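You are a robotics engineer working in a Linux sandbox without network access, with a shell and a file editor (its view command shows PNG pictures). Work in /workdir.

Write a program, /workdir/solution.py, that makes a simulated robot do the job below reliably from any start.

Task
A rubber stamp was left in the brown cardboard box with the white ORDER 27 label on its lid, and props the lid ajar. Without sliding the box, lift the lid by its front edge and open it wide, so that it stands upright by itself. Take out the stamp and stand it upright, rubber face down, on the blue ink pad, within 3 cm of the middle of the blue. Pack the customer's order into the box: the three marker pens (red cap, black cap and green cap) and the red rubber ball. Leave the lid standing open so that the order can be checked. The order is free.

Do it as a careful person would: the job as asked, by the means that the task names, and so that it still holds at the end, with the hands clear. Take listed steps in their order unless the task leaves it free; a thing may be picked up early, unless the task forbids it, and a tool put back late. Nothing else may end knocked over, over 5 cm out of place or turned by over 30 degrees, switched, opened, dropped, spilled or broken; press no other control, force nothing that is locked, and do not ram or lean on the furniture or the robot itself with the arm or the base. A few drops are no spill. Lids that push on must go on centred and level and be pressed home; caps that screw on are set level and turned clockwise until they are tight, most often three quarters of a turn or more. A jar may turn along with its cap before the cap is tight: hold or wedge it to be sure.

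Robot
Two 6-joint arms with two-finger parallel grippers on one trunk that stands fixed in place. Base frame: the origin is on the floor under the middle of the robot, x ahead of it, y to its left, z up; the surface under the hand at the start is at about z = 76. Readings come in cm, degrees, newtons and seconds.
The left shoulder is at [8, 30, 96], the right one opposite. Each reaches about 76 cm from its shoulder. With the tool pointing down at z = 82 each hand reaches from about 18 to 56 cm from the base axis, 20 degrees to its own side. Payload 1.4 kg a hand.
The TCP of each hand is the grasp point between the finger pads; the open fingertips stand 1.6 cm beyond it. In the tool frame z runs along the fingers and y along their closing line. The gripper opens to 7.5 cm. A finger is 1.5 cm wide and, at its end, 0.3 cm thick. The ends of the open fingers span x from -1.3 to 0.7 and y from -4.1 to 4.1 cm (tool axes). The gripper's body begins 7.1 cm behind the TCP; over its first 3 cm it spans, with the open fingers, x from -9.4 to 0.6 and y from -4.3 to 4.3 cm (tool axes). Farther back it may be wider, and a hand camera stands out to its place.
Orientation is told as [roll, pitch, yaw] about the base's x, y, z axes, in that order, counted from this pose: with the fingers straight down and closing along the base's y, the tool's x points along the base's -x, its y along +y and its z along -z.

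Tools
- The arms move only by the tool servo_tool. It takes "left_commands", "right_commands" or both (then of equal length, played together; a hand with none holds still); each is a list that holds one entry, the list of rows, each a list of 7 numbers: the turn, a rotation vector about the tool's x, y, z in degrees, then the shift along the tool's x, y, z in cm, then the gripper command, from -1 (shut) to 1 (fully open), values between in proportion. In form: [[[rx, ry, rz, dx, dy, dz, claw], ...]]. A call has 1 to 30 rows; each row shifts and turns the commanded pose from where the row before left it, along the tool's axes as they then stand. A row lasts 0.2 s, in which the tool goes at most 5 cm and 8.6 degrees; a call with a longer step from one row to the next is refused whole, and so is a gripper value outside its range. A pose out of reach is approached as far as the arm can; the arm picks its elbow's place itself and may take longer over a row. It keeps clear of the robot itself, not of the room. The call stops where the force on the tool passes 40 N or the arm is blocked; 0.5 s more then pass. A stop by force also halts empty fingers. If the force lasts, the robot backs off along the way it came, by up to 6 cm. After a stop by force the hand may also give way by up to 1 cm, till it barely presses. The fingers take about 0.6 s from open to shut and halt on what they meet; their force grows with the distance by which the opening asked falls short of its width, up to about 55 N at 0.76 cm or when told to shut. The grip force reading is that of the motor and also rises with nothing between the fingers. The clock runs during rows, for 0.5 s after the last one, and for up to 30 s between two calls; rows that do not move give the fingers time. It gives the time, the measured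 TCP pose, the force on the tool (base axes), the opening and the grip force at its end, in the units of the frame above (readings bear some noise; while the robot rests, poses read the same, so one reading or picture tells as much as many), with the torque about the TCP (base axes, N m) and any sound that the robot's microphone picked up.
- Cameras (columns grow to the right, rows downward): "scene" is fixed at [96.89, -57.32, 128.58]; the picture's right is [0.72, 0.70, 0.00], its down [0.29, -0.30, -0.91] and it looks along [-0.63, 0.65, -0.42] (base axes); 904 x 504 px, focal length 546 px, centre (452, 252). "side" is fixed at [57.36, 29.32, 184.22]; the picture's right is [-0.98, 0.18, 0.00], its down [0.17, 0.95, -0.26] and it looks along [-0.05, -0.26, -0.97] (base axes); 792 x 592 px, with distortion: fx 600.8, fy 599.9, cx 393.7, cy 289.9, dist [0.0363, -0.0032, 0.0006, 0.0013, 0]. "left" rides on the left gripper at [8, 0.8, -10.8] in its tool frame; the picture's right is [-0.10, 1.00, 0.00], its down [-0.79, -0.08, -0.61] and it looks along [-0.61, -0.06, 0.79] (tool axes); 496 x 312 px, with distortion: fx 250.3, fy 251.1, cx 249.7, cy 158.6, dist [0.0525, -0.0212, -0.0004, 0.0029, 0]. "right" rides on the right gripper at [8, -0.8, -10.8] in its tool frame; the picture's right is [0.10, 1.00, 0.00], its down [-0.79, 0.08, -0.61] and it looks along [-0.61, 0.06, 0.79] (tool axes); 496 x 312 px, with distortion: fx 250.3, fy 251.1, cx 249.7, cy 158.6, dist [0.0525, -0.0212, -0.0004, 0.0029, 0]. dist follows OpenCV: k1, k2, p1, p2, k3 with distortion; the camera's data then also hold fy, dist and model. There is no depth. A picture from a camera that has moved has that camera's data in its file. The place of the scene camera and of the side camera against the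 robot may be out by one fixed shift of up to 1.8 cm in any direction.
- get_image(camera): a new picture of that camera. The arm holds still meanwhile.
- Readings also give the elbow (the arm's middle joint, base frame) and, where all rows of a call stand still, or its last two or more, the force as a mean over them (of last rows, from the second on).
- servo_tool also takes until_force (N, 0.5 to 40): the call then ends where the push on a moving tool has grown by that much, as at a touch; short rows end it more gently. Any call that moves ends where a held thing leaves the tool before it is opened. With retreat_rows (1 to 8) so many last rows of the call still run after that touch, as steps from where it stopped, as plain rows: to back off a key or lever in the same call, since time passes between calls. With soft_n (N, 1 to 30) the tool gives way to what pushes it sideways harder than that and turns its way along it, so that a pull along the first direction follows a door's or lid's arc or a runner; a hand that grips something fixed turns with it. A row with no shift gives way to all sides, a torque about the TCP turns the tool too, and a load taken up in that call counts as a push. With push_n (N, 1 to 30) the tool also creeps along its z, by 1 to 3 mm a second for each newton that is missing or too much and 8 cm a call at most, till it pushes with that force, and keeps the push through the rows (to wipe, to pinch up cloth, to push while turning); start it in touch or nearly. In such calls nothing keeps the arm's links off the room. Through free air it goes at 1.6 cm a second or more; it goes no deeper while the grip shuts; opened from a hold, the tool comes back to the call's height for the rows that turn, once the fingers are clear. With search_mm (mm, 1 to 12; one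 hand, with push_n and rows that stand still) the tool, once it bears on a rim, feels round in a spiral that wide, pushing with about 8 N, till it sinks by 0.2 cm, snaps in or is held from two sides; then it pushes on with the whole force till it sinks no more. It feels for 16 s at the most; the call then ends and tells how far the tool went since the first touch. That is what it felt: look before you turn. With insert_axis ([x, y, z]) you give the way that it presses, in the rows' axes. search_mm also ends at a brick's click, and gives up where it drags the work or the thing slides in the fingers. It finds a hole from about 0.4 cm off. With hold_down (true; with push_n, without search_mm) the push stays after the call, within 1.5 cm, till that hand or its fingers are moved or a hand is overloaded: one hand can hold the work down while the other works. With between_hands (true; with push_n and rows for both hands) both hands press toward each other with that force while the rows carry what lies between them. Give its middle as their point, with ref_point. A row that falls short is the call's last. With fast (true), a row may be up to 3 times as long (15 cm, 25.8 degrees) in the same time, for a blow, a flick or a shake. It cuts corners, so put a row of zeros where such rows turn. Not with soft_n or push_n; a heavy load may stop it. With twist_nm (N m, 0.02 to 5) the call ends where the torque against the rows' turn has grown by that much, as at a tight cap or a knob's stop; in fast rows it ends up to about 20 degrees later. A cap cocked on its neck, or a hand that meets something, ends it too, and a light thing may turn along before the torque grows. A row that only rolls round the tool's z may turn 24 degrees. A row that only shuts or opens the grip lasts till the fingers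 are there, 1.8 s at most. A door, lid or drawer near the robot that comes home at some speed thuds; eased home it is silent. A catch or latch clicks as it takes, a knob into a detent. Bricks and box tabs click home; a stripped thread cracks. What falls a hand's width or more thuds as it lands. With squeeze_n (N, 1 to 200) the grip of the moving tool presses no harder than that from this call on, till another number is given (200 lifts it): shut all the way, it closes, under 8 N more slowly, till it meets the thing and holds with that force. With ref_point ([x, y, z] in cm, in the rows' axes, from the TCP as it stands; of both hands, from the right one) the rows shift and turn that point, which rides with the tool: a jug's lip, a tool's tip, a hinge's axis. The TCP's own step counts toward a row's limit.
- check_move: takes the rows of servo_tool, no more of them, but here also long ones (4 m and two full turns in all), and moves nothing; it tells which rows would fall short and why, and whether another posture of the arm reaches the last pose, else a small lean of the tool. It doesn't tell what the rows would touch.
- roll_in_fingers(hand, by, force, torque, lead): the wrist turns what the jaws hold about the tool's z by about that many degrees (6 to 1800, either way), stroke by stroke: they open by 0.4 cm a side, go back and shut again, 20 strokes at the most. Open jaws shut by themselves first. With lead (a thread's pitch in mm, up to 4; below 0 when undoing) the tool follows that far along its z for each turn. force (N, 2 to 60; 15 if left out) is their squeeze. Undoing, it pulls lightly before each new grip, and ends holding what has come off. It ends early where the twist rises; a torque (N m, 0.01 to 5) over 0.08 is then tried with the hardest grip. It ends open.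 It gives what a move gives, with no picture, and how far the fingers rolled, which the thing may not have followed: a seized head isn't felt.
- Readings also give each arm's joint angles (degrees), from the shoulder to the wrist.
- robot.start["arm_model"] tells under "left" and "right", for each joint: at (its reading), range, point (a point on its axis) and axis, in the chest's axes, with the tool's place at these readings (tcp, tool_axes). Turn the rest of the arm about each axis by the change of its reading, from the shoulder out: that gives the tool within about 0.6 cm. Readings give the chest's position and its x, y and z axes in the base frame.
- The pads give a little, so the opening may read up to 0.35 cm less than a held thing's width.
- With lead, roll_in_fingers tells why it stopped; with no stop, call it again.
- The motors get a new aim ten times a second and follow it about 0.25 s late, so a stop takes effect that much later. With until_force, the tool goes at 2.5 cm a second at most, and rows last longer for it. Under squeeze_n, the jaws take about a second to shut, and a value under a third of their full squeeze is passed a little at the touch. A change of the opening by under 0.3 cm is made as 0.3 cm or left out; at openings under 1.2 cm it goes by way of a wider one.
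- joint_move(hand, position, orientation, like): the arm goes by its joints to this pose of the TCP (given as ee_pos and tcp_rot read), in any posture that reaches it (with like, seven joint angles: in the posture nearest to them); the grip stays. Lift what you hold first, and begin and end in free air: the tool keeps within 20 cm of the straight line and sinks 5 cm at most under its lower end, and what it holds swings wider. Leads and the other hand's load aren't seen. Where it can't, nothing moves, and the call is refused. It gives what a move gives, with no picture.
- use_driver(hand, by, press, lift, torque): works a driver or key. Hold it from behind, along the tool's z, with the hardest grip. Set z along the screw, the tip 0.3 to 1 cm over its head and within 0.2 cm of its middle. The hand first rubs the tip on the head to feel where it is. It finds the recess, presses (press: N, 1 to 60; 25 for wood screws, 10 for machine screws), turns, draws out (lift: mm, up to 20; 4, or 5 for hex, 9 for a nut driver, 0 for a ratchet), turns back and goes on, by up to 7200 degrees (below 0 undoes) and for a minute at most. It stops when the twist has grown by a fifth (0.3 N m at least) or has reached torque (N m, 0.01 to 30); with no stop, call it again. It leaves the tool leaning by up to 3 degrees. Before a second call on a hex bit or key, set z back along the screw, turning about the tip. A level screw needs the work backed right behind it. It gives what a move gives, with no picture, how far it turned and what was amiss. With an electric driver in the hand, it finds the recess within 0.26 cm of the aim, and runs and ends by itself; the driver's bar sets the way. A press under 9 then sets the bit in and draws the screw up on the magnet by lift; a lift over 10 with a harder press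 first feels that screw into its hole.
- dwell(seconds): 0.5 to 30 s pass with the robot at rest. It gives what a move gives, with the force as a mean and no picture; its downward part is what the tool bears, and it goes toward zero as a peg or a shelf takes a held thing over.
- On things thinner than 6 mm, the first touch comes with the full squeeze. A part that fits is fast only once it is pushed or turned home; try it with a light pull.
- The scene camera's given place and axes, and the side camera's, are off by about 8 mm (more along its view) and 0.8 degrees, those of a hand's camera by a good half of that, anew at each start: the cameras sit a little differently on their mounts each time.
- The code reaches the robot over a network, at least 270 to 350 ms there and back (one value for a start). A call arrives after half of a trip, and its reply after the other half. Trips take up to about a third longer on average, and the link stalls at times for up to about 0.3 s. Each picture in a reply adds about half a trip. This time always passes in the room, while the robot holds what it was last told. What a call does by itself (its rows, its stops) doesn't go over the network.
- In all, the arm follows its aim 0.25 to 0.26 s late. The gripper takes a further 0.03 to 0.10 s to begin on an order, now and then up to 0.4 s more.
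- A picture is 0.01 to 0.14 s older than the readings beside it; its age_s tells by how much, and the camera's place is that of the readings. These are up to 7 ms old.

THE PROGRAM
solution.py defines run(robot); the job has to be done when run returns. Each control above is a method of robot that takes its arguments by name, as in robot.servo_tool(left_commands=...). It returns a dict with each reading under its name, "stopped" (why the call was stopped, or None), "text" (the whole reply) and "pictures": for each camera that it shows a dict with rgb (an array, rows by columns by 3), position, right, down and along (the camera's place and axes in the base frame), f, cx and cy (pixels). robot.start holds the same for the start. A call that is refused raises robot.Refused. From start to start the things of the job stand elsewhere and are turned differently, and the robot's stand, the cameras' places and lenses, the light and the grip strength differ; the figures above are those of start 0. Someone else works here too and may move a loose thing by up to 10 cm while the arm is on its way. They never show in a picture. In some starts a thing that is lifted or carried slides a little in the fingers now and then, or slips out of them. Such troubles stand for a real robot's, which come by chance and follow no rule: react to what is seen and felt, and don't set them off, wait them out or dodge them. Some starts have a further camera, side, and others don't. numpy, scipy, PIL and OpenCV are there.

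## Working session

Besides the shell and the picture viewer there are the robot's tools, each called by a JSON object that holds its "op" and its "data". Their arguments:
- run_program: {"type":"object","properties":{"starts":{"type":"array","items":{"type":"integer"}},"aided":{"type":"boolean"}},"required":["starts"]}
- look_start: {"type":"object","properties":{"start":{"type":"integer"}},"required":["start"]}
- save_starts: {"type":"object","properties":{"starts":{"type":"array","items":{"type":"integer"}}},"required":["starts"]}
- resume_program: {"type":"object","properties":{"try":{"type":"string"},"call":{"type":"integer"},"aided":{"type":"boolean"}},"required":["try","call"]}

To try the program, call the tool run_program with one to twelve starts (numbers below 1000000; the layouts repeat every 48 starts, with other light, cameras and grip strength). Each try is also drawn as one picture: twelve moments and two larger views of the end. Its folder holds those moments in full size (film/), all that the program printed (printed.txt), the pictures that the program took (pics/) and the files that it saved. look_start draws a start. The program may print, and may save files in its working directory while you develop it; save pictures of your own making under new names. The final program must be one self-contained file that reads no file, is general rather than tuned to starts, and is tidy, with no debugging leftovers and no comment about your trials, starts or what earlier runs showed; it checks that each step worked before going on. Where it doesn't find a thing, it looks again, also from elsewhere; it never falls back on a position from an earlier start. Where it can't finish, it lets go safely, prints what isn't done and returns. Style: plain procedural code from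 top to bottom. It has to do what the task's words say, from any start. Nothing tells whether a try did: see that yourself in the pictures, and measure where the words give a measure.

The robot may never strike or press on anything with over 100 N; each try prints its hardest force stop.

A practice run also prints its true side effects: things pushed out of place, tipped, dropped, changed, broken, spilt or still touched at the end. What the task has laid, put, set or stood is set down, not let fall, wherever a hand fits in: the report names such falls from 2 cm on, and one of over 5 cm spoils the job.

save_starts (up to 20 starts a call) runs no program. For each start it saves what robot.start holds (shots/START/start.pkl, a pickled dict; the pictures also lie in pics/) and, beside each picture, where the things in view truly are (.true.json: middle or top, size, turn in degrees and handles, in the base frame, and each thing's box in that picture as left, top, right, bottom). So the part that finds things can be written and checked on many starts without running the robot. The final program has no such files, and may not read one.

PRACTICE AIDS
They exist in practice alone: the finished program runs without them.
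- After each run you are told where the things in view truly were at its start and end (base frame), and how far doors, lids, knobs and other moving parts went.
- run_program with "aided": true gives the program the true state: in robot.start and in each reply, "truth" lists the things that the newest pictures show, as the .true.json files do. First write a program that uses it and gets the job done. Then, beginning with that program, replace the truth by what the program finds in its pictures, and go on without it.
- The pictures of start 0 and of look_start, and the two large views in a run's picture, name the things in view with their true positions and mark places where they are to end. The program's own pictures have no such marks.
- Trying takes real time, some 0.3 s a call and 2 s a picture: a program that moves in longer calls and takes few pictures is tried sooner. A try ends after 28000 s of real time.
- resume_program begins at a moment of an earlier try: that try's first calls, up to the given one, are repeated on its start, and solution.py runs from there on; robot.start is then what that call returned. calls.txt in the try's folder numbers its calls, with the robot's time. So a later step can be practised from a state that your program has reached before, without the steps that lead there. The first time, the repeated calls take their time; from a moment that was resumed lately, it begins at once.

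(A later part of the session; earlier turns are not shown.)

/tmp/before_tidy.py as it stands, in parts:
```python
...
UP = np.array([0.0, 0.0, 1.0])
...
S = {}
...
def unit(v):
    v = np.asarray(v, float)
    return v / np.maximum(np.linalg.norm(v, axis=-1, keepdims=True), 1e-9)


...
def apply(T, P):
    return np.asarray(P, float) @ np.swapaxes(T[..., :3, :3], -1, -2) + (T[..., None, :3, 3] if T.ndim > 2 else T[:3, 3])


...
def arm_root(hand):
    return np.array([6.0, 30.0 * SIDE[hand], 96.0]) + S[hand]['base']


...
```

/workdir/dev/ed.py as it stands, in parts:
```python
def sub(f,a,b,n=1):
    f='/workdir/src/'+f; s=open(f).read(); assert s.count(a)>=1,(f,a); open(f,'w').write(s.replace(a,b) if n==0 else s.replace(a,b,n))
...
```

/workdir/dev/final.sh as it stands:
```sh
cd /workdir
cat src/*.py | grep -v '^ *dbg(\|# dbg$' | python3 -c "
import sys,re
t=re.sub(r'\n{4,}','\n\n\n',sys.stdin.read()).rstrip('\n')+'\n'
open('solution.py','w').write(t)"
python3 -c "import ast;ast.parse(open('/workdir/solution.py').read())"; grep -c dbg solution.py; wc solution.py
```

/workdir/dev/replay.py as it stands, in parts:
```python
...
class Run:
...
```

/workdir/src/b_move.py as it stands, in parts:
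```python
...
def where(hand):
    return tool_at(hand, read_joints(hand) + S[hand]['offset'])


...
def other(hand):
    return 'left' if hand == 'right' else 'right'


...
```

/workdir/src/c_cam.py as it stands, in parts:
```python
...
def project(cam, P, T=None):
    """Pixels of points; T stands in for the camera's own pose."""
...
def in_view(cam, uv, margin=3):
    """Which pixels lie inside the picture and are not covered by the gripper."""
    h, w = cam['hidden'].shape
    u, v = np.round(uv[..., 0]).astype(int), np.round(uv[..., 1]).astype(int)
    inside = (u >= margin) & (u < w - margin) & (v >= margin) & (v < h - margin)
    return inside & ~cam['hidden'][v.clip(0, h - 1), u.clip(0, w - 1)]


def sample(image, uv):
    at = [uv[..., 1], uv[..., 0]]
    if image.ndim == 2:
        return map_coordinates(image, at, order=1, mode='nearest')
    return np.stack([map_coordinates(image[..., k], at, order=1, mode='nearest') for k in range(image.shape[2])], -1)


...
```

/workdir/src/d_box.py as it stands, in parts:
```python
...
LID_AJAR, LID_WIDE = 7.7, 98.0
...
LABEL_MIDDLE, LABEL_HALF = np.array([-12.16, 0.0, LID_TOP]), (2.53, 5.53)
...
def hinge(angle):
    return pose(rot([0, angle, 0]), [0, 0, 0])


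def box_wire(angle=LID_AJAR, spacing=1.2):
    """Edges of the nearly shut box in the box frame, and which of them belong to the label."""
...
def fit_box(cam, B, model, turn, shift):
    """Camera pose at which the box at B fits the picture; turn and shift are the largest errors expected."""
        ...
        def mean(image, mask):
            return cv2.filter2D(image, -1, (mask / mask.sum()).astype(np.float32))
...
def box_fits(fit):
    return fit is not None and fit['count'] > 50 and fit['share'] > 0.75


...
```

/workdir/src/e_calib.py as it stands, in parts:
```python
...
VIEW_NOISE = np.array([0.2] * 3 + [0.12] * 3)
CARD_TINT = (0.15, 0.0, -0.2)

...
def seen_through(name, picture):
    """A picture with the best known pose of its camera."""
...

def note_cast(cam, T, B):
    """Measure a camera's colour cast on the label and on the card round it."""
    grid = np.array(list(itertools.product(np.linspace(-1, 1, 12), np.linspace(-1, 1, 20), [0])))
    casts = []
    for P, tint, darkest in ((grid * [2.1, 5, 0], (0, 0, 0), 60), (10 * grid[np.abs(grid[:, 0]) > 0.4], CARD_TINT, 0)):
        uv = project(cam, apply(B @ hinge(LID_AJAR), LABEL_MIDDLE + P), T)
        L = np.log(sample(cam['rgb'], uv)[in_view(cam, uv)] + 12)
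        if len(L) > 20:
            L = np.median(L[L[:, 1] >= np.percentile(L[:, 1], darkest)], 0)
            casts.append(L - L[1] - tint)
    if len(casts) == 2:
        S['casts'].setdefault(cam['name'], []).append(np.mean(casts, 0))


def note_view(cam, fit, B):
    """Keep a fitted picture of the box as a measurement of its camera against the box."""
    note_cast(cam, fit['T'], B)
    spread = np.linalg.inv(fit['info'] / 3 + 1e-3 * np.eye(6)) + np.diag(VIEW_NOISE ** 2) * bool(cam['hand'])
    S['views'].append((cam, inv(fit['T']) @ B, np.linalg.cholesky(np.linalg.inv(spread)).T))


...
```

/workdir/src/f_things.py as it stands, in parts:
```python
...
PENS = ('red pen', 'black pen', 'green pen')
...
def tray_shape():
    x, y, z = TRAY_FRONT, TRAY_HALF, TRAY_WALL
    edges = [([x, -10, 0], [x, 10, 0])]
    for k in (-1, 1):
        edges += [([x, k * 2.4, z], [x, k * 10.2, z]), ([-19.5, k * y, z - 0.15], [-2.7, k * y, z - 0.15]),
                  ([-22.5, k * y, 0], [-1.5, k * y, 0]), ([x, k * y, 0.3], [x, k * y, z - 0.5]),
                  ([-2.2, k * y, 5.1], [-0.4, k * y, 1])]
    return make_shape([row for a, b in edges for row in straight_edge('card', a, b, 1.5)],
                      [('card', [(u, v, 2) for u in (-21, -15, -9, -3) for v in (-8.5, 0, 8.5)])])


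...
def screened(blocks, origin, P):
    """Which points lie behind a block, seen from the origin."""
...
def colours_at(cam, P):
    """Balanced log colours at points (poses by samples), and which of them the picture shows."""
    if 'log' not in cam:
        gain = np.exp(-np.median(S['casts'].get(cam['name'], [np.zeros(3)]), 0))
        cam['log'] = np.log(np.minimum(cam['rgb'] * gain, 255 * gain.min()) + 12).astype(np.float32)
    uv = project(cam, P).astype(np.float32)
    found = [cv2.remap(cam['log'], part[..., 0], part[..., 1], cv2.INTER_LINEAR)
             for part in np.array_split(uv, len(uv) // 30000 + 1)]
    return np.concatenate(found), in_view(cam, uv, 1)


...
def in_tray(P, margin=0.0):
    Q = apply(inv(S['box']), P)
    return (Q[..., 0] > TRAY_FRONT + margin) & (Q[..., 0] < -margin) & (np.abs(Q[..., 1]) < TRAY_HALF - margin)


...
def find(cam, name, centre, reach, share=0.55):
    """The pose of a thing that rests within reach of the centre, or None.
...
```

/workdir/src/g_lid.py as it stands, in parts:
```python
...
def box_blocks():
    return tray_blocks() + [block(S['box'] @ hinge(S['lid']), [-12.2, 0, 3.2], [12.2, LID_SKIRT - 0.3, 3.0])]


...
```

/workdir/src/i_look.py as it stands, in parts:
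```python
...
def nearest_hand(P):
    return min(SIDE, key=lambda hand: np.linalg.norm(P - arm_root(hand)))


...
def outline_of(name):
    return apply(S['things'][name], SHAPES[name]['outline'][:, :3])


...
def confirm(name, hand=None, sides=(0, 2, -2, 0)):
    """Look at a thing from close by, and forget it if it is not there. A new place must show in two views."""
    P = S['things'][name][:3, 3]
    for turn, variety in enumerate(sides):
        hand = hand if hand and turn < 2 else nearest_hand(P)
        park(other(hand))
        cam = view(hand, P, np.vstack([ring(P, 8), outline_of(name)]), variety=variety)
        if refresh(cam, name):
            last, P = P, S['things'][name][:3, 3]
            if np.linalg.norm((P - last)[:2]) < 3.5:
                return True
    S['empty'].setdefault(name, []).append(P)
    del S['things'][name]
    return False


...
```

```bash
cd /workdir; rm -rf dev/src_034; cp -r src dev/src_034; python3 - <<'E'
exec(open('/workdir/dev/ed.py').read())
s=open('/workdir/src/e_calib.py').read()
a=s.index('def note_cast('); b=s.index('def note_view(')
s=s[:a]+'''def note_cast(cam, T, B):
    """Measure a camera's colour cast on the label and on the lid's top and sides, where they are not overexposed."""
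    u, v = (part.ravel() for part in np.meshgrid(np.linspace(-1, 1, 12), np.linspace(-1, 1, 20)))
    flat, lid = np.c_[u, v, 0 * u], B @ hinge(LID_AJAR)
    patches = [(LABEL_MIDDLE + flat * [2.1, 5, 0], UP, (0, 0, 0), 60),
               (LABEL_MIDDLE + 10 * flat[np.abs(u) > 0.4], UP, CARD_TINT, 0),
               (np.c_[-24.1 + 0.2 * u, 9 * v, 3.3 + 2 * u], [-1, 0, 0.1], SHADED_TINT, 0)]
    patches += [(np.c_[7 * v - 13, k * (12.25 - 0.45 * u), 3.3 + 1.9 * u], [0, k, 0.24], SHADED_TINT, 0) for k in (-1, 1)]
    for P, normal, tint, darkest in patches:
        P = apply(lid, P)
        uv = project(cam, P, T)
        rgb = sample(cam['rgb'], uv)[in_view(cam, uv)]
        if len(rgb) > 20 and unit(T[:3, 3] - P.mean(0)) @ lid[:3, :3] @ normal > 0.2:
            rgb = np.median(rgb[rgb[:, 1] >= np.percentile(rgb[:, 1], darkest)], 0)
            if rgb.max() < OVEREXPOSED:
                S['casts'].setdefault(cam['name'], []).append(np.log((rgb + 12) / (rgb[1] + 12)) - tint)


'''+s[b:]
s=s.replace("CARD_TINT = (0.15, 0.0, -0.2)","CARD_TINT, SHADED_TINT, OVEREXPOSED = (0.15, 0.0, -0.2), (0.18, 0.0, -0.23), 248")
s=s.replace("""    patches += [(np.c_[7 * v - 13, k * (12.25 - 0.45 * u), 3.3 + 1.9 * u], [0, k, 0.24], SHADED_TINT, 0) for k in (-1, 1)]
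""","""    for k in (-1, 1):
        patches.append((np.c_[7 * v - 13, k * (12.25 - 0.45 * u), 3.3 + 1.9 * u], [0, k, 0.24], SHADED_TINT, 0))
""")
open('/workdir/src/e_calib.py','w').write(s)
sub('f_things.py','''    """Balanced log colours at points (poses by samples), and which of them the picture shows."""
    if 'log' not in cam:
        gain = np.exp(-np.median(S['casts'].get(cam['name'], [np.zeros(3)]), 0))
        cam['log'] = np.log(np.minimum(cam['rgb'] * gain, 255 * gain.min()) + 12).astype(np.float32)
''','''    """Balanced log colours at points (poses by samples), and which of them the picture shows.

    An overexposed channel counts as at least as bright as the others."""
    if 'log' not in cam:
        rgb = cam['rgb'] * np.exp(-np.median(S['casts'].get(cam['name'], [np.zeros(3)]), 0))
        rgb = np.where(cam['rgb'] > OVEREXPOSED, rgb.max(-1, keepdims=True), rgb)
        cam['log'] = np.log(rgb + 12).astype(np.float32)
''')
sub('i_look.py','''    """Look at a thing from close by, and forget it if it is not there. A new place must show in two views."""
''','''    """Look at a thing from close by, and forget it if it is not there. A new place must show in two views.

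    The last look is the farther hand's, if it can get there, since its camera may show the thing better."""
''')
sub('i_look.py','''        hand = hand if hand and turn < 2 else nearest_hand(P)
''','''        hand = hand if hand and turn < 2 else nearest_hand(P)
        if turn == len(sides) - 1 and np.linalg.norm((P - arm_root(other(hand)))[:2]) < 72:
            hand = other(hand)
''')
E
cat > dev/t40.py <<'E'
"""Hit rate of the thing finder under artificial colour casts: t40.py srcdir castindex..."""
import sys,glob
exec(open('/workdir/dev/replay.py').read())
for f in sorted(glob.glob(sys.argv[1]+'/*.py')): exec(compile(open(f).read(),f,'exec'))
def dbg(*a): pass
CASTS=[(1,1,1),(1.65,1.1,0.9),(0.85,1.05,1.55),(0.9,1.35,0.9),(1.35,0.95,1.35)]
RUNS=['032_start201','032_start213','032_start231','029_start199','029_start216','029_start223']
for ci in map(int,sys.argv[2:]):
    g=np.array(CASTS[ci]); res={}; boxes=[0,0]
    for run in RUNS:
        R=Run(run); ns=sorted(R.states); casts={}
        def tinted(n):
            cam=R.cam(n); name=cam['name']; p=dict(R.pics[n][2]); p['rgb']=(np.asarray(p['rgb'])[...,:3]*g).clip(0,255).astype(np.uint8)
            return name,p
        for m in ns[:14]:
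            if pickle.loads(R.states[m])['box'] is None: continue
            name,p=tinted(m); R.cam(ns[16]); S['casts']=casts; c=seen_through(name,p)
            fit=fit_box(c,S['box'],box_wire(),4,2); boxes[1]+=1
            if box_fits(fit): boxes[0]+=1; note_cast(c,fit['T'],S['box'])
        for n in ns[20::2]:
            name,p=tinted(n); S['casts']=casts; cam=seen_through(name,p)
            if not cam['hand']: continue
            for t,T in list(S['things'].items()):
                sight=cam['T'][:3,3]-T[:3,3]
                if np.linalg.norm(sight)>70*unit(sight)[2] or in_view(cam,project(cam,outline_of(t))).mean()<0.7 or screened(box_blocks(),cam['T'][:3,3],outline_of(t)).mean()>0.2: continue
                F=find(cam,t,T[:3,3],2.5,0.4); r=res.setdefault(t+(' in tray' if in_tray(T[:3,3]) and t in PENS else ''),[0,0]); r[1]+=1; r[0]+=F is not None
    print(sys.argv[1].split('/')[-1],CASTS[ci],'box',boxes,' '.join(f'{k}:{a}/{b}' for k,(a,b) in sorted(res.items())),flush=True)
E
export OMP_NUM_THREADS=1 OPENBLAS_NUM_THREADS=1; time (python3 dev/t40.py /workdir/dev/src_034 0 1 2 3 4 > dev/o1.txt 2>&1 & python3 dev/t40.py /workdir/src 0 1 2 3 4 > dev/o2.txt 2>&1; wait); cat dev/o1.txt dev/o2.txt
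```

```text
Still running in the background as job /tmp/bash_jobs.1000/e5f6addc388b (pid 11128).
```

```bash
cd /workdir; cat dev/o1.txt dev/o2.txt
```

```text
src_034 (1, 1, 1) box [78, 78] ball:48/48 black pen:28/29 black pen in tray:13/13 green pen:8/9 green pen in tray:6/6 pad:23/23 red pen:16/16 red pen in tray:18/18 stamp:26/26
src_034 (1.65, 1.1, 0.9) box [78, 78] ball:48/48 black pen:4/29 black pen in tray:0/13 green pen:3/9 green pen in tray:4/6 pad:17/23 red pen:12/16 red pen in tray:15/18 stamp:26/26
src_034 (0.85, 1.05, 1.55) box [73, 78] ball:48/48 black pen:11/29 black pen in tray:9/13 green pen:7/9 green pen in tray:6/6 pad:23/23 red pen:13/16 red pen in tray:14/18 stamp:23/26
src_034 (0.9, 1.35, 0.9) box [78, 78] ball:48/48 black pen:10/29 black pen in tray:2/13 green pen:6/9 green pen in tray:5/6 pad:23/23 red pen:13/16 red pen in tray:15/18 stamp:11/26
src_034 (1.35, 0.95, 1.35) box [76, 78] ball:48/48 black pen:20/29 black pen in tray:6/13 green pen:5/9 green pen in tray:5/6 pad:21/23 red pen:12/16 red pen in tray:15/18 stamp:26/26
src (1, 1, 1) box [78, 78] ball:48/48 black pen:28/29 black pen in tray:13/13 green pen:8/9 green pen in tray:6/6 pad:23/23 red pen:16/16 red pen in tray:18/18 stamp:26/26
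src (1.65, 1.1, 0.9) box [78, 78] ball:48/48 black pen:28/29 black pen in tray:13/13 green pen:8/9 green pen in tray:6/6 pad:23/23 red pen:16/16 red pen in tray:18/18 stamp:24/26
src (0.85, 1.05, 1.55) box [73, 78] ball:48/48 black pen:28/29 black pen in tray:13/13 green pen:8/9 green pen in tray:6/6 pad:23/23 red pen:16/16 red pen in tray:18/18 stamp:26/26
src (0.9, 1.35, 0.9) box [78, 78] ball:48/48 black pen:28/29 black pen in tray:13/13 green pen:8/9 green pen in tray:6/6 pad:23/23 red pen:16/16 red pen in tray:18/18 stamp:26/26
src (1.35, 0.95, 1.35) box [76, 78] ball:48/48 black pen:28/29 black pen in tray:13/13 green pen:8/9 green pen in tray:6/6 pad:23/23 red pen:16/16 red pen in tray:18/18 stamp:26/26
```

```bash
cd /workdir && sh dev/final.sh && grep -n "dbg" solution.py | head; awk 'length>120' solution.py | head; wc solution.py; diff solution.py dev/solution_034.py; python3 -c "import ast;ast.parse(open('solution.py').read());print('ok')"
```

```text
0
 2119 13180 95691 solution.py
 2119 13180 95691 solution.py
666c666
< CARD_TINT, SHADED_TINT, OVEREXPOSED = (0.15, 0.0, -0.2), (0.18, 0.0, -0.23), 248
---
> CARD_TINT = (0.15, 0.0, -0.2)
741,756c741,751
<     """Measure a camera's colour cast on the label and on the lid's top and sides, where they are not overexposed."""
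<     u, v = (part.ravel() for part in np.meshgrid(np.linspace(-1, 1, 12), np.linspace(-1, 1, 20)))
<     flat, lid = np.c_[u, v, 0 * u], B @ hinge(LID_AJAR)
<     patches = [(LABEL_MIDDLE + flat * [2.1, 5, 0], UP, (0, 0, 0), 60),
<                (LABEL_MIDDLE + 10 * flat[np.abs(u) > 0.4], UP, CARD_TINT, 0),
<                (np.c_[-24.1 + 0.2 * u, 9 * v, 3.3 + 2 * u], [-1, 0, 0.1], SHADED_TINT, 0)]
<     for k in (-1, 1):
<         patches.append((np.c_[7 * v - 13, k * (12.25 - 0.45 * u), 3.3 + 1.9 * u], [0, k, 0.24], SHADED_TINT, 0))
<     for P, normal, tint, darkest in patches:
<         P = apply(lid, P)
<         uv = project(cam, P, T)
<         rgb = sample(cam['rgb'], uv)[in_view(cam, uv)]
<         if len(rgb) > 20 and unit(T[:3, 3] - P.mean(0)) @ lid[:3, :3] @ normal > 0.2:
<             rgb = np.median(rgb[rgb[:, 1] >= np.percentile(rgb[:, 1], darkest)], 0)
<             if rgb.max() < OVEREXPOSED:
<                 S['casts'].setdefault(cam['name'], []).append(np.log((rgb + 12) / (rgb[1] + 12)) - tint)
---
>     """Measure a camera's colour cast on the label and on the card round it."""
>     grid = np.array(list(itertools.product(np.linspace(-1, 1, 12), np.linspace(-1, 1, 20), [0])))
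>     casts = []
>     for P, tint, darkest in ((grid * [2.1, 5, 0], (0, 0, 0), 60), (10 * grid[np.abs(grid[:, 0]) > 0.4], CARD_TINT, 0)):
>         uv = project(cam, apply(B @ hinge(LID_AJAR), LABEL_MIDDLE + P), T)
>         L = np.log(sample(cam['rgb'], uv)[in_view(cam, uv)] + 12)
>         if len(L) > 20:
>             L = np.median(L[L[:, 1] >= np.percentile(L[:, 1], darkest)], 0)
>             casts.append(L - L[1] - tint)
>     if len(casts) == 2:
>         S['casts'].setdefault(cam['name'], []).append(np.mean(casts, 0))
996,998c991
<     """Balanced log colours at points (poses by samples), and which of them the picture shows.
< 
<     An overexposed channel counts as at least as bright as the others."""
---
>     """Balanced log colours at points (poses by samples), and which of them the picture shows."""
1000,1002c993,994
<         rgb = cam['rgb'] * np.exp(-np.median(S['casts'].get(cam['name'], [np.zeros(3)]), 0))
<         rgb = np.where(cam['rgb'] > OVEREXPOSED, rgb.max(-1, keepdims=True), rgb)
<         cam['log'] = np.log(rgb + 12).astype(np.float32)
---
>         gain = np.exp(-np.median(S['casts'].get(cam['name'], [np.zeros(3)]), 0))
>         cam['log'] = np.log(np.minimum(cam['rgb'] * gain, 255 * gain.min()) + 12).astype(np.float32)
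1638,1640c1630
<     """Look at a thing from close by, and forget it if it is not there. A new place must show in two views.
< 
<     The last look is the farther hand's, if it can get there, since its camera may show the thing better."""
---
>     """Look at a thing from close by, and forget it if it is not there. A new place must show in two views."""
1644,1645d1633
<         if turn == len(sides) - 1 and np.linalg.norm((P - arm_root(other(hand)))[:2]) < 72:
<             hand = other(hand)
ok
```

{"op": "run_program", "data": {"starts": [179,190,191,192,193,194,195,232,233,234,235,236]}}

```text
start 179: the program ran to its end; ended at 577 s after 220 calls; force stops 0; side effects: none; picture: runs/036_start179/film.png
truly, at the start (base frame, cm): box lid middle [55.3, -10.0, 82.3], turned to 7.7 degrees (shut 0.0, open 98.0); ink pad top [45.8, 40.5, 77.4], turned -167.0 degrees; marker pen middle [37.0, 12.0, 76.9], turned 0.0 degrees; marker pen middle [47.0, 14.0, 76.9], turned -115.0 degrees; marker pen middle [41.0, -30.0, 76.9], turned 0.0 degrees; rubber ball middle [30.6, 28.4, 78.2], turned 162.0 degrees; ink pad middle [46.6, 37.0, 76.8], turned -167.0 degrees; lid right flap middle [57.8, 25.9, 76.1], turned to 0.0 degrees (shut 73.0, open 0.0); lid right flap middle [58.3, 25.4, 76.3], turned to 0.0 degrees (shut 73.0, open 0.0); lid right back tab middle [58.4, 40.2, 76.3], turned to 0.0 degrees (shut 88.0, open 0.0); lid right back tab middle [58.1, 40.7, 76.1], turned to 0.0 degrees (shut 88.0, open 0.0); order box middle [54.9, -10.0, 78.9], turned 0.0 degrees; lid right corner tab middle [57.7, 12.3, 76.1], turned to 0.0 degrees (shut 85.0, open 0.0); lid right corner tab middle [58.3, 11.8, 76.3], turned to 0.0 degrees (shut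 85.0, open 0.0); tray right flap middle [59.0, 56.0, 76.3], turned to -0.0 degrees (shut 90.0, open 0.0); tray right flap middle [58.8, 56.5, 76.1], turned to 0.0 degrees (shut 90.0, open 0.0)
truly, at the end (base frame, cm): box lid middle [72.4, -10.0, 87.7], turned to 95.1 degrees (shut 0.0, open 98.0); rubber stamp middle [46.5, 40.6, 81.3], turned 8.0 degrees; ink pad top [45.8, 40.5, 77.4], turned -167.0 degrees; marker pen middle [54.2, -14.9, 77.1], turned -1.0 degrees; order box tray top [55.0, -10.0, 76.2], turned 0.0 degrees; marker pen middle [53.4, -10.7, 77.1], turned 177.0 degrees; marker pen middle [58.3, -8.3, 77.1], turned 3.0 degrees; rubber ball middle [51.8, -4.5, 78.4], turned 164.0 degrees; ink pad middle [46.6, 37.0, 76.8], turned -167.0 degrees; box lid middle [41.9, -64.4, 93.6], turned to -0.0 degrees (shut 0.0, open 98.0); box lid middle [42.1, -65.3, 100.1], turned to -0.0 degrees (shut 0.0, open 98.0); box lid middle [42.0, -65.3, 87.2], turned to -0.0 degrees (shut 0.0, open 98.0); order box middle [55.0, -10.0, 78.9], turned 0.0 degrees; lid right back tab middle [58.1, 40.7, 76.1], turned to 0.0 degrees (shut 88.0, open 0.0); lid right back tab middle [58.4, 40.2, 76.3], turned to 0.0 degrees (shut 88.0, open 0.0); takeaway box middle [41.7, -65.3, 85.3], turned 178.0 degrees
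truly, parts that move: box lid turns from 0 (shut) to 98 (open) degrees: 7.7 at the start, 7.7 to 96.7 on the way, 95.1 at the end; lid right flap turns from 73 (shut) to 0 (open) degrees: 0 at the start, 0 to 0 on the way, 0 at the end; lid right flap turns from 73 (shut) to 0 (open) degrees: 0 at the start, 0 to 0 on the way, 0 at the end; lid right back tab turns from 88 (shut) to 0 (open) degrees: 0 at the start, 0 to 0 on the way, 0 at the end; lid right back tab turns from 88 (shut) to 0 (open) degrees: 0 at the start, 0 to 0 on the way, 0 at the end; lid right corner tab turns from 85 (shut) to 0 (open) degrees: 0 at the start, 0 to 0 on the way, 0 at the end; lid right corner tab turns from 85 (shut) to 0 (open) degrees: 0 at the start, 0 to 0 on the way, 0 at the end; tray right flap turns from 90 (shut) to 0 (open) degrees: -0 at the start, -0 to -0 on the way, -0 at the end
The lid stands open, the stamp is on the pad and the order is packed.

start 190: the program ran to its end; ended at 572 s after 234 calls; force stops 0; side effects: none; picture: runs/036_start190/film.png
truly, at the start (base frame, cm): box lid middle [60.3, -15.0, 82.3], turned to 7.7 degrees (shut 0.0, open 98.0); ink pad top [45.0, 30.0, 77.4], turned 38.0 degrees; marker pen middle [42.0, 7.0, 76.9], turned 0.0 degrees; marker pen middle [52.0, 9.0, 76.9], turned -115.0 degrees; marker pen middle [46.0, -35.0, 76.9], turned 0.0 degrees; rubber ball middle [40.3, 16.3, 78.2], turned 58.0 degrees; ink pad middle [42.8, 32.8, 76.8], turned 38.0 degrees; order box middle [59.9, -15.0, 78.9], turned 0.0 degrees; lid right back tab middle [63.1, 35.7, 76.1], turned to 0.0 degrees (shut 88.0, open 0.0); lid right back tab middle [63.4, 35.2, 76.3], turned to 0.0 degrees (shut 88.0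, open 0.0); lid right flap middle [62.8, 20.9, 76.1], turned to 0.0 degrees (shut 73.0, open 0.0); lid right flap middle [63.3, 20.4, 76.3], turned to 0.0 degrees (shut 73.0, open 0.0); tray right flap middle [64.0, 51.0, 76.3], turned to -0.0 degrees (shut 90.0, open 0.0); tray right flap middle [63.8, 51.5, 76.1], turned to 0.0 degrees (shut 90.0, open 0.0); lid right corner tab middle [62.7, 7.3, 76.1], turned to 0.0 degrees (shut 85.0, open 0.0); lid right corner tab middle [63.3, 6.8, 76.3], turned to 0.0 degrees (shut 85.0, open 0.0)
truly, at the end (base frame, cm): box lid middle [77.5, -15.0, 87.7], turned to 95.5 degrees (shut 0.0, open 98.0); rubber stamp middle [44.8, 30.3, 81.3], turned -123.0 degrees; ink pad top [45.0, 30.0, 77.4], turned 38.0 degrees; marker pen middle [57.2, -19.6, 77.1], turned 2.0 degrees; order box tray top [60.0, -15.0, 76.2], turned 0.0 degrees; marker pen middle [57.8, -15.8, 77.1], turned 179.0 degrees; marker pen middle [57.9, -12.8, 77.1], turned -3.0 degrees; rubber ball middle [58.0, -8.9, 78.4], turned 52.0 degrees; ink pad middle [42.8, 32.8, 76.8], turned 38.0 degrees; order box middle [60.0, -15.0, 78.9], turned 0.0 degrees; box lid middle [46.9, -69.4, 93.6], turned to -0.0 degrees (shut 0.0, open 98.0); box lid middle [47.1, -70.3, 100.1], turned to -0.0 degrees (shut 0.0, open 98.0); lid right back tab middle [63.1, 35.7, 76.1], turned to 0.0 degrees (shut 88.0, open 0.0); lid right back tab middle [63.4, 35.2, 76.3], turned to 0.0 degrees (shut 88.0, open 0.0); box lid middle [47.0, -70.3, 87.2], turned to -0.0 degrees (shut 0.0, open 98.0); tray right flap middle [64.0, 51.0, 76.3], turned to -0.0 degrees (shut 90.0, open 0.0)
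truly, parts that move: box lid turns from 0 (shut) to 98 (open) degrees: 7.7 at the start, 7.7 to 96.8 on the way, 95.5 at the end; lid right back tab turns from 88 (shut) to 0 (open) degrees: 0 at the start, 0 to 0 on the way, 0 at the end; lid right back tab turns from 88 (shut) to 0 (open) degrees: 0 at the start, 0 to 0 on the way, 0 at the end; lid right flap turns from 73 (shut) to 0 (open) degrees: 0 at the start, 0 to 0 on the way, 0 at the end; lid right flap turns from 73 (shut) to 0 (open) degrees: 0 at the start, 0 to 0 on the way, 0 at the end; tray right flap turns from 90 (shut) to 0 (open) degrees: -0 at the start, -0 to -0 on the way, -0 at the end; tray right flap turns from 90 (shut) to 0 (open) degrees: 0 at the start, 0 to 0 on the way, 0 at the end; lid right corner tab turns from 85 (shut) to 0 (open) degrees: 0 at the start, 0 to 0 on the way, 0 at the end
The lid stands open, the stamp is on the pad and the order is packed.

start 191: the program ran to its end; ended at 612 s after 229 calls; force stops 0; side effects: none; picture: runs/036_start191/film.png
truly, at the start (base frame, cm): box lid middle [60.3, -10.0, 82.3], turned to 7.7 degrees (shut 0.0, open 98.0); ink pad top [38.7, 38.0, 77.4], turned -129.0 degrees; marker pen middle [42.0, 12.0, 76.9], turned 0.0 degrees; marker pen middle [52.0, 14.0, 76.9], turned -115.0 degrees; marker pen middle [46.0, -30.0, 76.9], turned 0.0 degrees; rubber ball middle [38.7, 17.0, 78.2], turned 82.0 degrees; ink pad middle [41.5, 35.7, 76.8], turned -129.0 degrees; lid right flap middle [62.8, 25.9, 76.1], turned to 0.0 degrees (shut 73.0, open 0.0); lid right flap middle [63.3, 25.4, 76.3], turned to 0.0 degrees (shut 73.0, open 0.0); lid right back tab middle [63.4, 40.2, 76.3], turned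 to 0.0 degrees (shut 88.0, open 0.0); lid right back tab middle [63.1, 40.7, 76.1], turned to 0.0 degrees (shut 88.0, open 0.0); order box middle [59.9, -10.0, 78.9], turned 0.0 degrees; lid right corner tab middle [62.7, 12.3, 76.1], turned to 0.0 degrees (shut 85.0, open 0.0); lid right corner tab middle [63.3, 11.8, 76.3], turned to 0.0 degrees (shut 85.0, open 0.0); box lid middle [46.9, -64.4, 93.6], turned to -0.0 degrees (shut 0.0, open 98.0); box lid middle [47.0, -65.3, 87.2], turned to -0.0 degrees (shut 0.0, open 98.0)
truly, at the end (base frame, cm): box lid middle [78.0, -10.0, 87.4], turned to 97.8 degrees (shut 0.0, open 98.0); rubber stamp middle [38.5, 38.2, 81.3], turned 42.0 degrees; ink pad top [38.7, 38.0, 77.4], turned -129.0 degrees; marker pen middle [57.1, -11.0, 77.1], turned 0.0 degrees; order box tray top [60.1, -10.0, 76.2], turned 0.0 degrees; marker pen middle [59.2, -14.5, 77.1], turned 179.0 degrees; marker pen middle [57.8, -7.6, 77.1], turned 0.0 degrees; rubber ball middle [59.3, -3.7, 78.4], turned 52.0 degrees; ink pad middle [41.5, 35.7, 76.8], turned -129.0 degrees; box lid middle [46.9, -64.4, 93.6], turned to -0.0 degrees (shut 0.0, open 98.0); box lid middle [47.1, -65.3, 100.1], turned to -0.0 degrees (shut 0.0, open 98.0); takeaway box middle [46.6, -64.4, 91.8], turned 177.0 degrees; box lid middle [47.0, -65.3, 87.2], turned to -0.0 degrees (shut 0.0, open 98.0); box lid middle [46.6, -63.4, 112.9], turned to -0.0 degrees (shut 0.0, open 98.0); box lid middle [47.2, -64.6, 80.8], turned to -0.0 degrees (shut 0.0, open 98.0); takeaway box middle [46.4, -62.7, 117.5], turned 177.0 degrees
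truly, parts that move: box lid turns from 0 (shut) to 98 (open) degrees: 7.7 at the start, 7.7 to 7.7 on the way, 7.7 at the end; lid right flap turns from 73 (shut) to 0 (open) degrees: 0 at the start, 0 to 0 on the way, 0 at the end; lid right flap turns from 73 (shut) to 0 (open) degrees: 0 at the start, 0 to 0 on the way, 0 at the end; lid right back tab turns from 88 (shut) to 0 (open) degrees: 0 at the start, 0 to 0 on the way, 0 at the end; lid right back tab turns from 88 (shut) to 0 (open) degrees: 0 at the start, 0 to 0 on the way, 0 at the end; lid right corner tab turns from 85 (shut) to 0 (open) degrees: 0 at the start, 0 to 0 on the way, 0 at the end; lid right corner tab turns from 85 (shut) to 0 (open) degrees: 0 at the start, 0 to 0 on the way, 0 at the end; box lid turns from 0 (shut) to 98 (open) degrees: -0 at the start, -0 to -0 on the way, -0 at the end
The lid stands open, the stamp is on the pad and the order is packed.

start 192: the program ran to its end; ended at 550 s after 211 calls; force stops 0; side effects: none; picture: runs/036_start192/film.png
truly, at the start (base frame, cm): box lid middle [60.3, -10.0, 82.3], turned to 7.7 degrees (shut 0.0, open 98.0); ink pad top [44.6, 39.3, 77.4], turned -106.0 degrees; marker pen middle [42.0, 12.0, 76.9], turned 0.0 degrees; marker pen middle [52.0, 14.0, 76.9], turned -115.0 degrees; marker pen middle [46.0, -30.0, 76.9], turned 0.0 degrees; rubber ball middle [43.8, 18.0, 78.2], turned -2.0 degrees; ink pad middle [48.1, 38.3, 76.8], turned -106.0 degrees; lid right flap middle [62.8, 25.9, 76.1], turned to 0.0 degrees (shut 73.0, open 0.0); lid right flap middle [63.3, 25.4, 76.3], turned to 0.0 degrees (shut 73.0, open 0.0); lid right back tab middle [63.4, 40.2, 76.3], turned to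 0.0 degrees (shut 88.0, open 0.0); lid right back tab middle [63.1, 40.7, 76.1], turned to 0.0 degrees (shut 88.0, open 0.0); order box middle [59.9, -10.0, 78.9], turned 0.0 degrees; lid right corner tab middle [62.7, 12.3, 76.1], turned to 0.0 degrees (shut 85.0, open 0.0); lid right corner tab middle [63.3, 11.8, 76.3], turned to 0.0 degrees (shut 85.0, open 0.0); box lid middle [46.9, -64.4, 93.6], turned to -0.0 degrees (shut 0.0, open 98.0); box lid middle [47.0, -65.3, 87.2], turned to -0.0 degrees (shut 0.0, open 98.0)
truly, at the end (base frame, cm): box lid middle [77.6, -10.0, 87.6], turned to 96.4 degrees (shut 0.0, open 98.0); rubber stamp middle [44.4, 39.4, 81.3], turned 64.0 degrees; ink pad top [44.6, 39.3, 77.4], turned -106.0 degrees; marker pen middle [58.9, -14.9, 77.1], turned 3.0 degrees; order box tray top [60.0, -10.0, 76.2], turned 0.0 degrees; marker pen middle [57.4, -7.9, 77.1], turned -179.0 degrees; marker pen middle [58.7, -11.6, 77.1], turned 2.0 degrees; rubber ball middle [61.5, -4.1, 78.4], turned 8.0 degrees; ink pad middle [48.1, 38.3, 76.8], turned -106.0 degrees; box lid middle [46.9, -64.4, 93.6], turned to -0.0 degrees (shut 0.0, open 98.0); box lid middle [47.1, -65.3, 100.1], turned to -0.0 degrees (shut 0.0, open 98.0); box lid middle [47.0, -65.3, 87.2], turned to -0.0 degrees (shut 0.0, open 98.0); box lid middle [46.6, -63.4, 112.9], turned to -0.0 degrees (shut 0.0, open 98.0); box lid middle [46.8, -65.8, 106.5], turned to -0.0 degrees (shut 0.0, open 98.0); box lid middle [47.2, -64.6, 80.8], turned to -0.0 degrees (shut 0.0, open 98.0); takeaway box middle [46.4, -62.7, 117.5], turned 177.0 degrees
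truly, parts that move: box lid turns from 0 (shut) to 98 (open) degrees: 7.7 at the start, 7.7 to 97.2 on the way, 96.4 at the end; lid right flap turns from 73 (shut) to 0 (open) degrees: 0 at the start, 0 to 0 on the way, 0 at the end; lid right flap turns from 73 (shut) to 0 (open) degrees: 0 at the start, 0 to 0 on the way, 0 at the end; lid right back tab turns from 88 (shut) to 0 (open) degrees: 0 at the start, 0 to 0 on the way, 0 at the end; lid right back tab turns from 88 (shut) to 0 (open) degrees: 0 at the start, 0 to 0 on the way, 0 at the end; lid right corner tab turns from 85 (shut) to 0 (open) degrees: 0 at the start, 0 to 0 on the way, 0 at the end; lid right corner tab turns from 85 (shut) to 0 (open) degrees: 0 at the start, 0 to 0 on the way, 0 at the end; box lid turns from 0 (shut) to 98 (open) degrees: -0 at the start, -0 to -0 on the way, -0 at the end
The lid stands open, the stamp is on the pad and the order is packed.

start 193: the program ran to its end; ended at 615 s after 226 calls; force stops 0; side effects: none; picture: runs/036_start193/film.png
truly, at the start (base frame, cm): box lid middle [60.3, -15.0, 82.3], turned to 7.7 degrees (shut 0.0, open 98.0); ink pad top [49.5, 24.5, 77.4], turned -18.0 degrees; marker pen middle [42.0, 7.0, 76.9], turned 0.0 degrees; marker pen middle [52.0, 9.0, 76.9], turned -115.0 degrees; marker pen middle [46.0, -35.0, 76.9], turned 0.0 degrees; rubber ball middle [38.2, 25.0, 78.2], turned -98.0 degrees; ink pad middle [50.6, 28.0, 76.8], turned -18.0 degrees; order box middle [59.9, -15.0, 78.9], turned 0.0 degrees; lid right back tab middle [63.1, 35.7, 76.1], turned to 0.0 degrees (shut 88.0, open 0.0); lid right back tab middle [63.4, 35.2, 76.3], turned to 0.0 degrees (shut 88.0, open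 0.0); lid right flap middle [62.8, 20.9, 76.1], turned to 0.0 degrees (shut 73.0, open 0.0); lid right flap middle [63.3, 20.4, 76.3], turned to 0.0 degrees (shut 73.0, open 0.0); tray right flap middle [64.0, 51.0, 76.3], turned to -0.0 degrees (shut 90.0, open 0.0); lid right corner tab middle [62.7, 7.3, 76.1], turned to 0.0 degrees (shut 85.0, open 0.0); tray right flap middle [63.8, 51.5, 76.1], turned to 0.0 degrees (shut 90.0, open 0.0); lid right corner tab middle [63.3, 6.8, 76.3], turned to 0.0 degrees (shut 85.0, open 0.0)
truly, at the end (base frame, cm): box lid middle [77.9, -15.0, 87.4], turned to 97.8 degrees (shut 0.0, open 98.0); rubber stamp middle [49.3, 25.6, 81.3], turned -21.0 degrees; ink pad top [49.5, 24.5, 77.4], turned -18.0 degrees; marker pen middle [57.1, -19.6, 77.2], turned -2.0 degrees; order box tray top [60.0, -15.0, 76.2], turned 0.0 degrees; marker pen middle [58.3, -15.7, 77.1], turned 179.0 degrees; marker pen middle [57.1, -12.6, 77.1], turned 4.0 degrees; rubber ball middle [56.0, -8.5, 78.4], turned -63.0 degrees; ink pad middle [50.6, 28.0, 76.8], turned -18.0 degrees; order box middle [59.9, -15.0, 78.9], turned 0.0 degrees; box lid middle [46.9, -69.4, 93.6], turned to -0.0 degrees (shut 0.0, open 98.0); box lid middle [47.1, -70.3, 100.1], turned to -0.0 degrees (shut 0.0, open 98.0); takeaway box middle [46.6, -69.4, 91.8], turned 177.0 degrees; takeaway box middle [46.3, -68.4, 111.1], turned 176.0 degrees; lid right back tab middle [63.1, 35.7, 76.1], turned to 0.0 degrees (shut 88.0, open 0.0); takeaway box middle [46.7, -70.3, 98.2], turned 176.0 degrees
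truly, parts that move: box lid turns from 0 (shut) to 98 (open) degrees: 7.7 at the start, 7.7 to 97.9 on the way, 97.8 at the end; lid right back tab turns from 88 (shut) to 0 (open) degrees: 0 at the start, 0 to 0 on the way, 0 at the end; lid right back tab turns from 88 (shut) to 0 (open) degrees: 0 at the start, 0 to 0 on the way, 0 at the end; lid right flap turns from 73 (shut) to 0 (open) degrees: 0 at the start, 0 to 0 on the way, 0 at the end; lid right flap turns from 73 (shut) to 0 (open) degrees: 0 at the start, 0 to 0 on the way, 0 at the end; tray right flap turns from 90 (shut) to 0 (open) degrees: -0 at the start, -0 to -0 on the way, -0 at the end; lid right corner tab turns from 85 (shut) to 0 (open) degrees: 0 at the start, 0 to 0 on the way, 0 at the end; tray right flap turns from 90 (shut) to 0 (open) degrees: 0 at the start, 0 to 0 on the way, 0 at the end
The lid stands open, the stamp is on the pad and the order is packed.

start 194: the program ran to its end; ended at 562 s after 214 calls; force stops 0; side effects: none; picture: runs/036_start194/film.png
truly, at the start (base frame, cm): box lid middle [55.3, -10.0, 82.3], turned to 7.7 degrees (shut 0.0, open 98.0); ink pad top [48.2, 36.3, 77.4], turned 176.0 degrees; marker pen middle [37.0, 12.0, 76.9], turned 0.0 degrees; marker pen middle [47.0, 14.0, 76.9], turned -115.0 degrees; marker pen middle [41.0, -30.0, 76.9], turned 0.0 degrees; rubber ball middle [30.4, 36.1, 78.2], turned 145.0 degrees; ink pad middle [47.9, 32.7, 76.8], turned 176.0 degrees; lid right flap middle [57.8, 25.9, 76.1], turned to 0.0 degrees (shut 73.0, open 0.0); lid right flap middle [58.3, 25.4, 76.3], turned to 0.0 degrees (shut 73.0, open 0.0); lid right back tab middle [58.4, 40.2, 76.3], turned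 to 0.0 degrees (shut 88.0, open 0.0); lid right back tab middle [58.1, 40.7, 76.1], turned to 0.0 degrees (shut 88.0, open 0.0); order box middle [54.9, -10.0, 78.9], turned 0.0 degrees; lid right corner tab middle [57.7, 12.3, 76.1], turned to 0.0 degrees (shut 85.0, open 0.0); lid right corner tab middle [58.3, 11.8, 76.3], turned to 0.0 degrees (shut 85.0, open 0.0); takeaway box middle [41.6, -64.4, 91.8], turned 177.0 degrees; box lid middle [41.9, -64.4, 93.6], turned to -0.0 degrees (shut 0.0, open 98.0)
truly, at the end (base frame, cm): box lid middle [72.6, -10.0, 87.6], turned to 96.4 degrees (shut 0.0, open 98.0); rubber stamp middle [48.2, 36.0, 81.3], turned 3.0 degrees; ink pad top [48.2, 36.3, 77.4], turned 176.0 degrees; marker pen middle [54.1, -11.5, 77.1], turned -2.0 degrees; order box tray top [55.0, -10.0, 76.2], turned 0.0 degrees; marker pen middle [54.1, -14.7, 77.1], turned -178.0 degrees; marker pen middle [53.6, -7.8, 77.1], turned 1.0 degrees; rubber ball middle [54.7, -3.1, 78.4], turned 40.0 degrees; ink pad middle [47.9, 32.7, 76.8], turned 176.0 degrees; box lid middle [41.9, -64.4, 93.6], turned to -0.0 degrees (shut 0.0, open 98.0); box lid middle [42.1, -65.3, 100.1], turned to -0.0 degrees (shut 0.0, open 98.0); takeaway box middle [41.6, -64.4, 91.8], turned 177.0 degrees; takeaway box middle [41.3, -63.4, 111.1], turned 176.0 degrees; box lid middle [42.0, -65.3, 87.2], turned to -0.0 degrees (shut 0.0, open 98.0); takeaway box middle [41.5, -65.8, 104.6], turned 177.0 degrees; box lid middle [41.6, -63.4, 112.9], turned to -0.0 degrees (shut 0.0, open 98.0)
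truly, parts that move: box lid turns from 0 (shut) to 98 (open) degrees: 7.7 at the start, 7.7 to 96.4 on the way, 96.4 at the end; lid right flap turns from 73 (shut) to 0 (open) degrees: 0 at the start, 0 to 0 on the way, 0 at the end; lid right flap turns from 73 (shut) to 0 (open) degrees: 0 at the start, 0 to 0 on the way, 0 at the end; lid right back tab turns from 88 (shut) to 0 (open) degrees: 0 at the start, 0 to 0 on the way, 0 at the end; lid right back tab turns from 88 (shut) to 0 (open) degrees: 0 at the start, 0 to 0 on the way, 0 at the end; lid right corner tab turns from 85 (shut) to 0 (open) degrees: 0 at the start, 0 to 0 on the way, 0 at the end; lid right corner tab turns from 85 (shut) to 0 (open) degrees: 0 at the start, 0 to 0 on the way, 0 at the end; box lid turns from 0 (shut) to 98 (open) degrees: -0 at the start, -0 to -0 on the way, -0 at the end
The lid stands open, the stamp is on the pad and the order is packed.

start 195: the program ran to its end; ended at 583 s after 219 calls; force stops 0; side effects: none; picture: runs/036_start195/film.png
truly, at the start (base frame, cm): box lid middle [60.3, -5.0, 82.3], turned to 7.7 degrees (shut 0.0, open 98.0); ink pad top [50.2, 37.9, 77.5], turned -36.0 degrees; marker pen middle [42.0, 17.0, 76.9], turned 0.0 degrees; marker pen middle [52.0, 19.0, 76.9], turned -115.0 degrees; marker pen middle [46.0, -25.0, 76.9], turned 0.0 degrees; rubber ball middle [37.2, 23.5, 78.2], turned -57.0 degrees; ink pad middle [52.3, 40.8, 76.9], turned -36.0 degrees; lid right flap middle [62.8, 30.9, 76.1], turned to -0.0 degrees (shut 73.0, open 0.0); lid right flap middle [63.3, 30.4, 76.3], turned to -0.0 degrees (shut 73.0, open 0.0); lid right corner tab middle [62.7, 17.3, 76.1], turned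 to 0.0 degrees (shut 85.0, open 0.0); lid right corner tab middle [63.3, 16.8, 76.3], turned to 0.0 degrees (shut 85.0, open 0.0); box lid middle [46.9, -59.4, 93.6], turned to -0.0 degrees (shut 0.0, open 98.0); box lid middle [47.0, -60.3, 87.2], turned to -0.0 degrees (shut 0.0, open 98.0); lid right back tab middle [63.4, 45.2, 76.3], turned to 0.0 degrees (shut 88.0, open 0.0); lid right back tab middle [63.1, 45.7, 76.1], turned to 0.0 degrees (shut 88.0, open 0.0); box lid middle [47.2, -59.6, 80.8], turned to -0.0 degrees (shut 0.0, open 98.0)
truly, at the end (base frame, cm): box lid middle [77.9, -5.0, 87.5], turned to 97.5 degrees (shut 0.0, open 98.0); rubber stamp middle [51.0, 38.0, 81.4], turned -42.0 degrees; ink pad top [50.2, 37.9, 77.5], turned -36.0 degrees; marker pen middle [58.4, -9.8, 77.1], turned 1.0 degrees; order box tray top [60.0, -5.0, 76.2], turned 0.0 degrees; marker pen middle [59.6, -5.6, 77.1], turned -178.0 degrees; marker pen middle [57.7, -2.8, 77.0], turned -3.0 degrees; rubber ball middle [57.2, 1.9, 78.4], turned -64.0 degrees; box lid middle [46.9, -59.4, 93.6], turned to -0.0 degrees (shut 0.0, open 98.0); ink pad middle [52.3, 40.8, 76.9], turned -36.0 degrees; box lid middle [47.1, -60.3, 100.1], turned to -0.0 degrees (shut 0.0, open 98.0); box lid middle [47.0, -60.3, 87.2], turned to -0.0 degrees (shut 0.0, open 98.0); box lid middle [46.8, -60.8, 106.5], turned to -0.0 degrees (shut 0.0, open 98.0); box lid middle [46.6, -58.4, 112.9], turned to -0.0 degrees (shut 0.0, open 98.0); box lid middle [47.2, -59.6, 80.8], turned to -0.0 degrees (shut 0.0, open 98.0); lid right back tab middle [63.1, 45.7, 76.1], turned to 0.0 degrees (shut 88.0, open 0.0)
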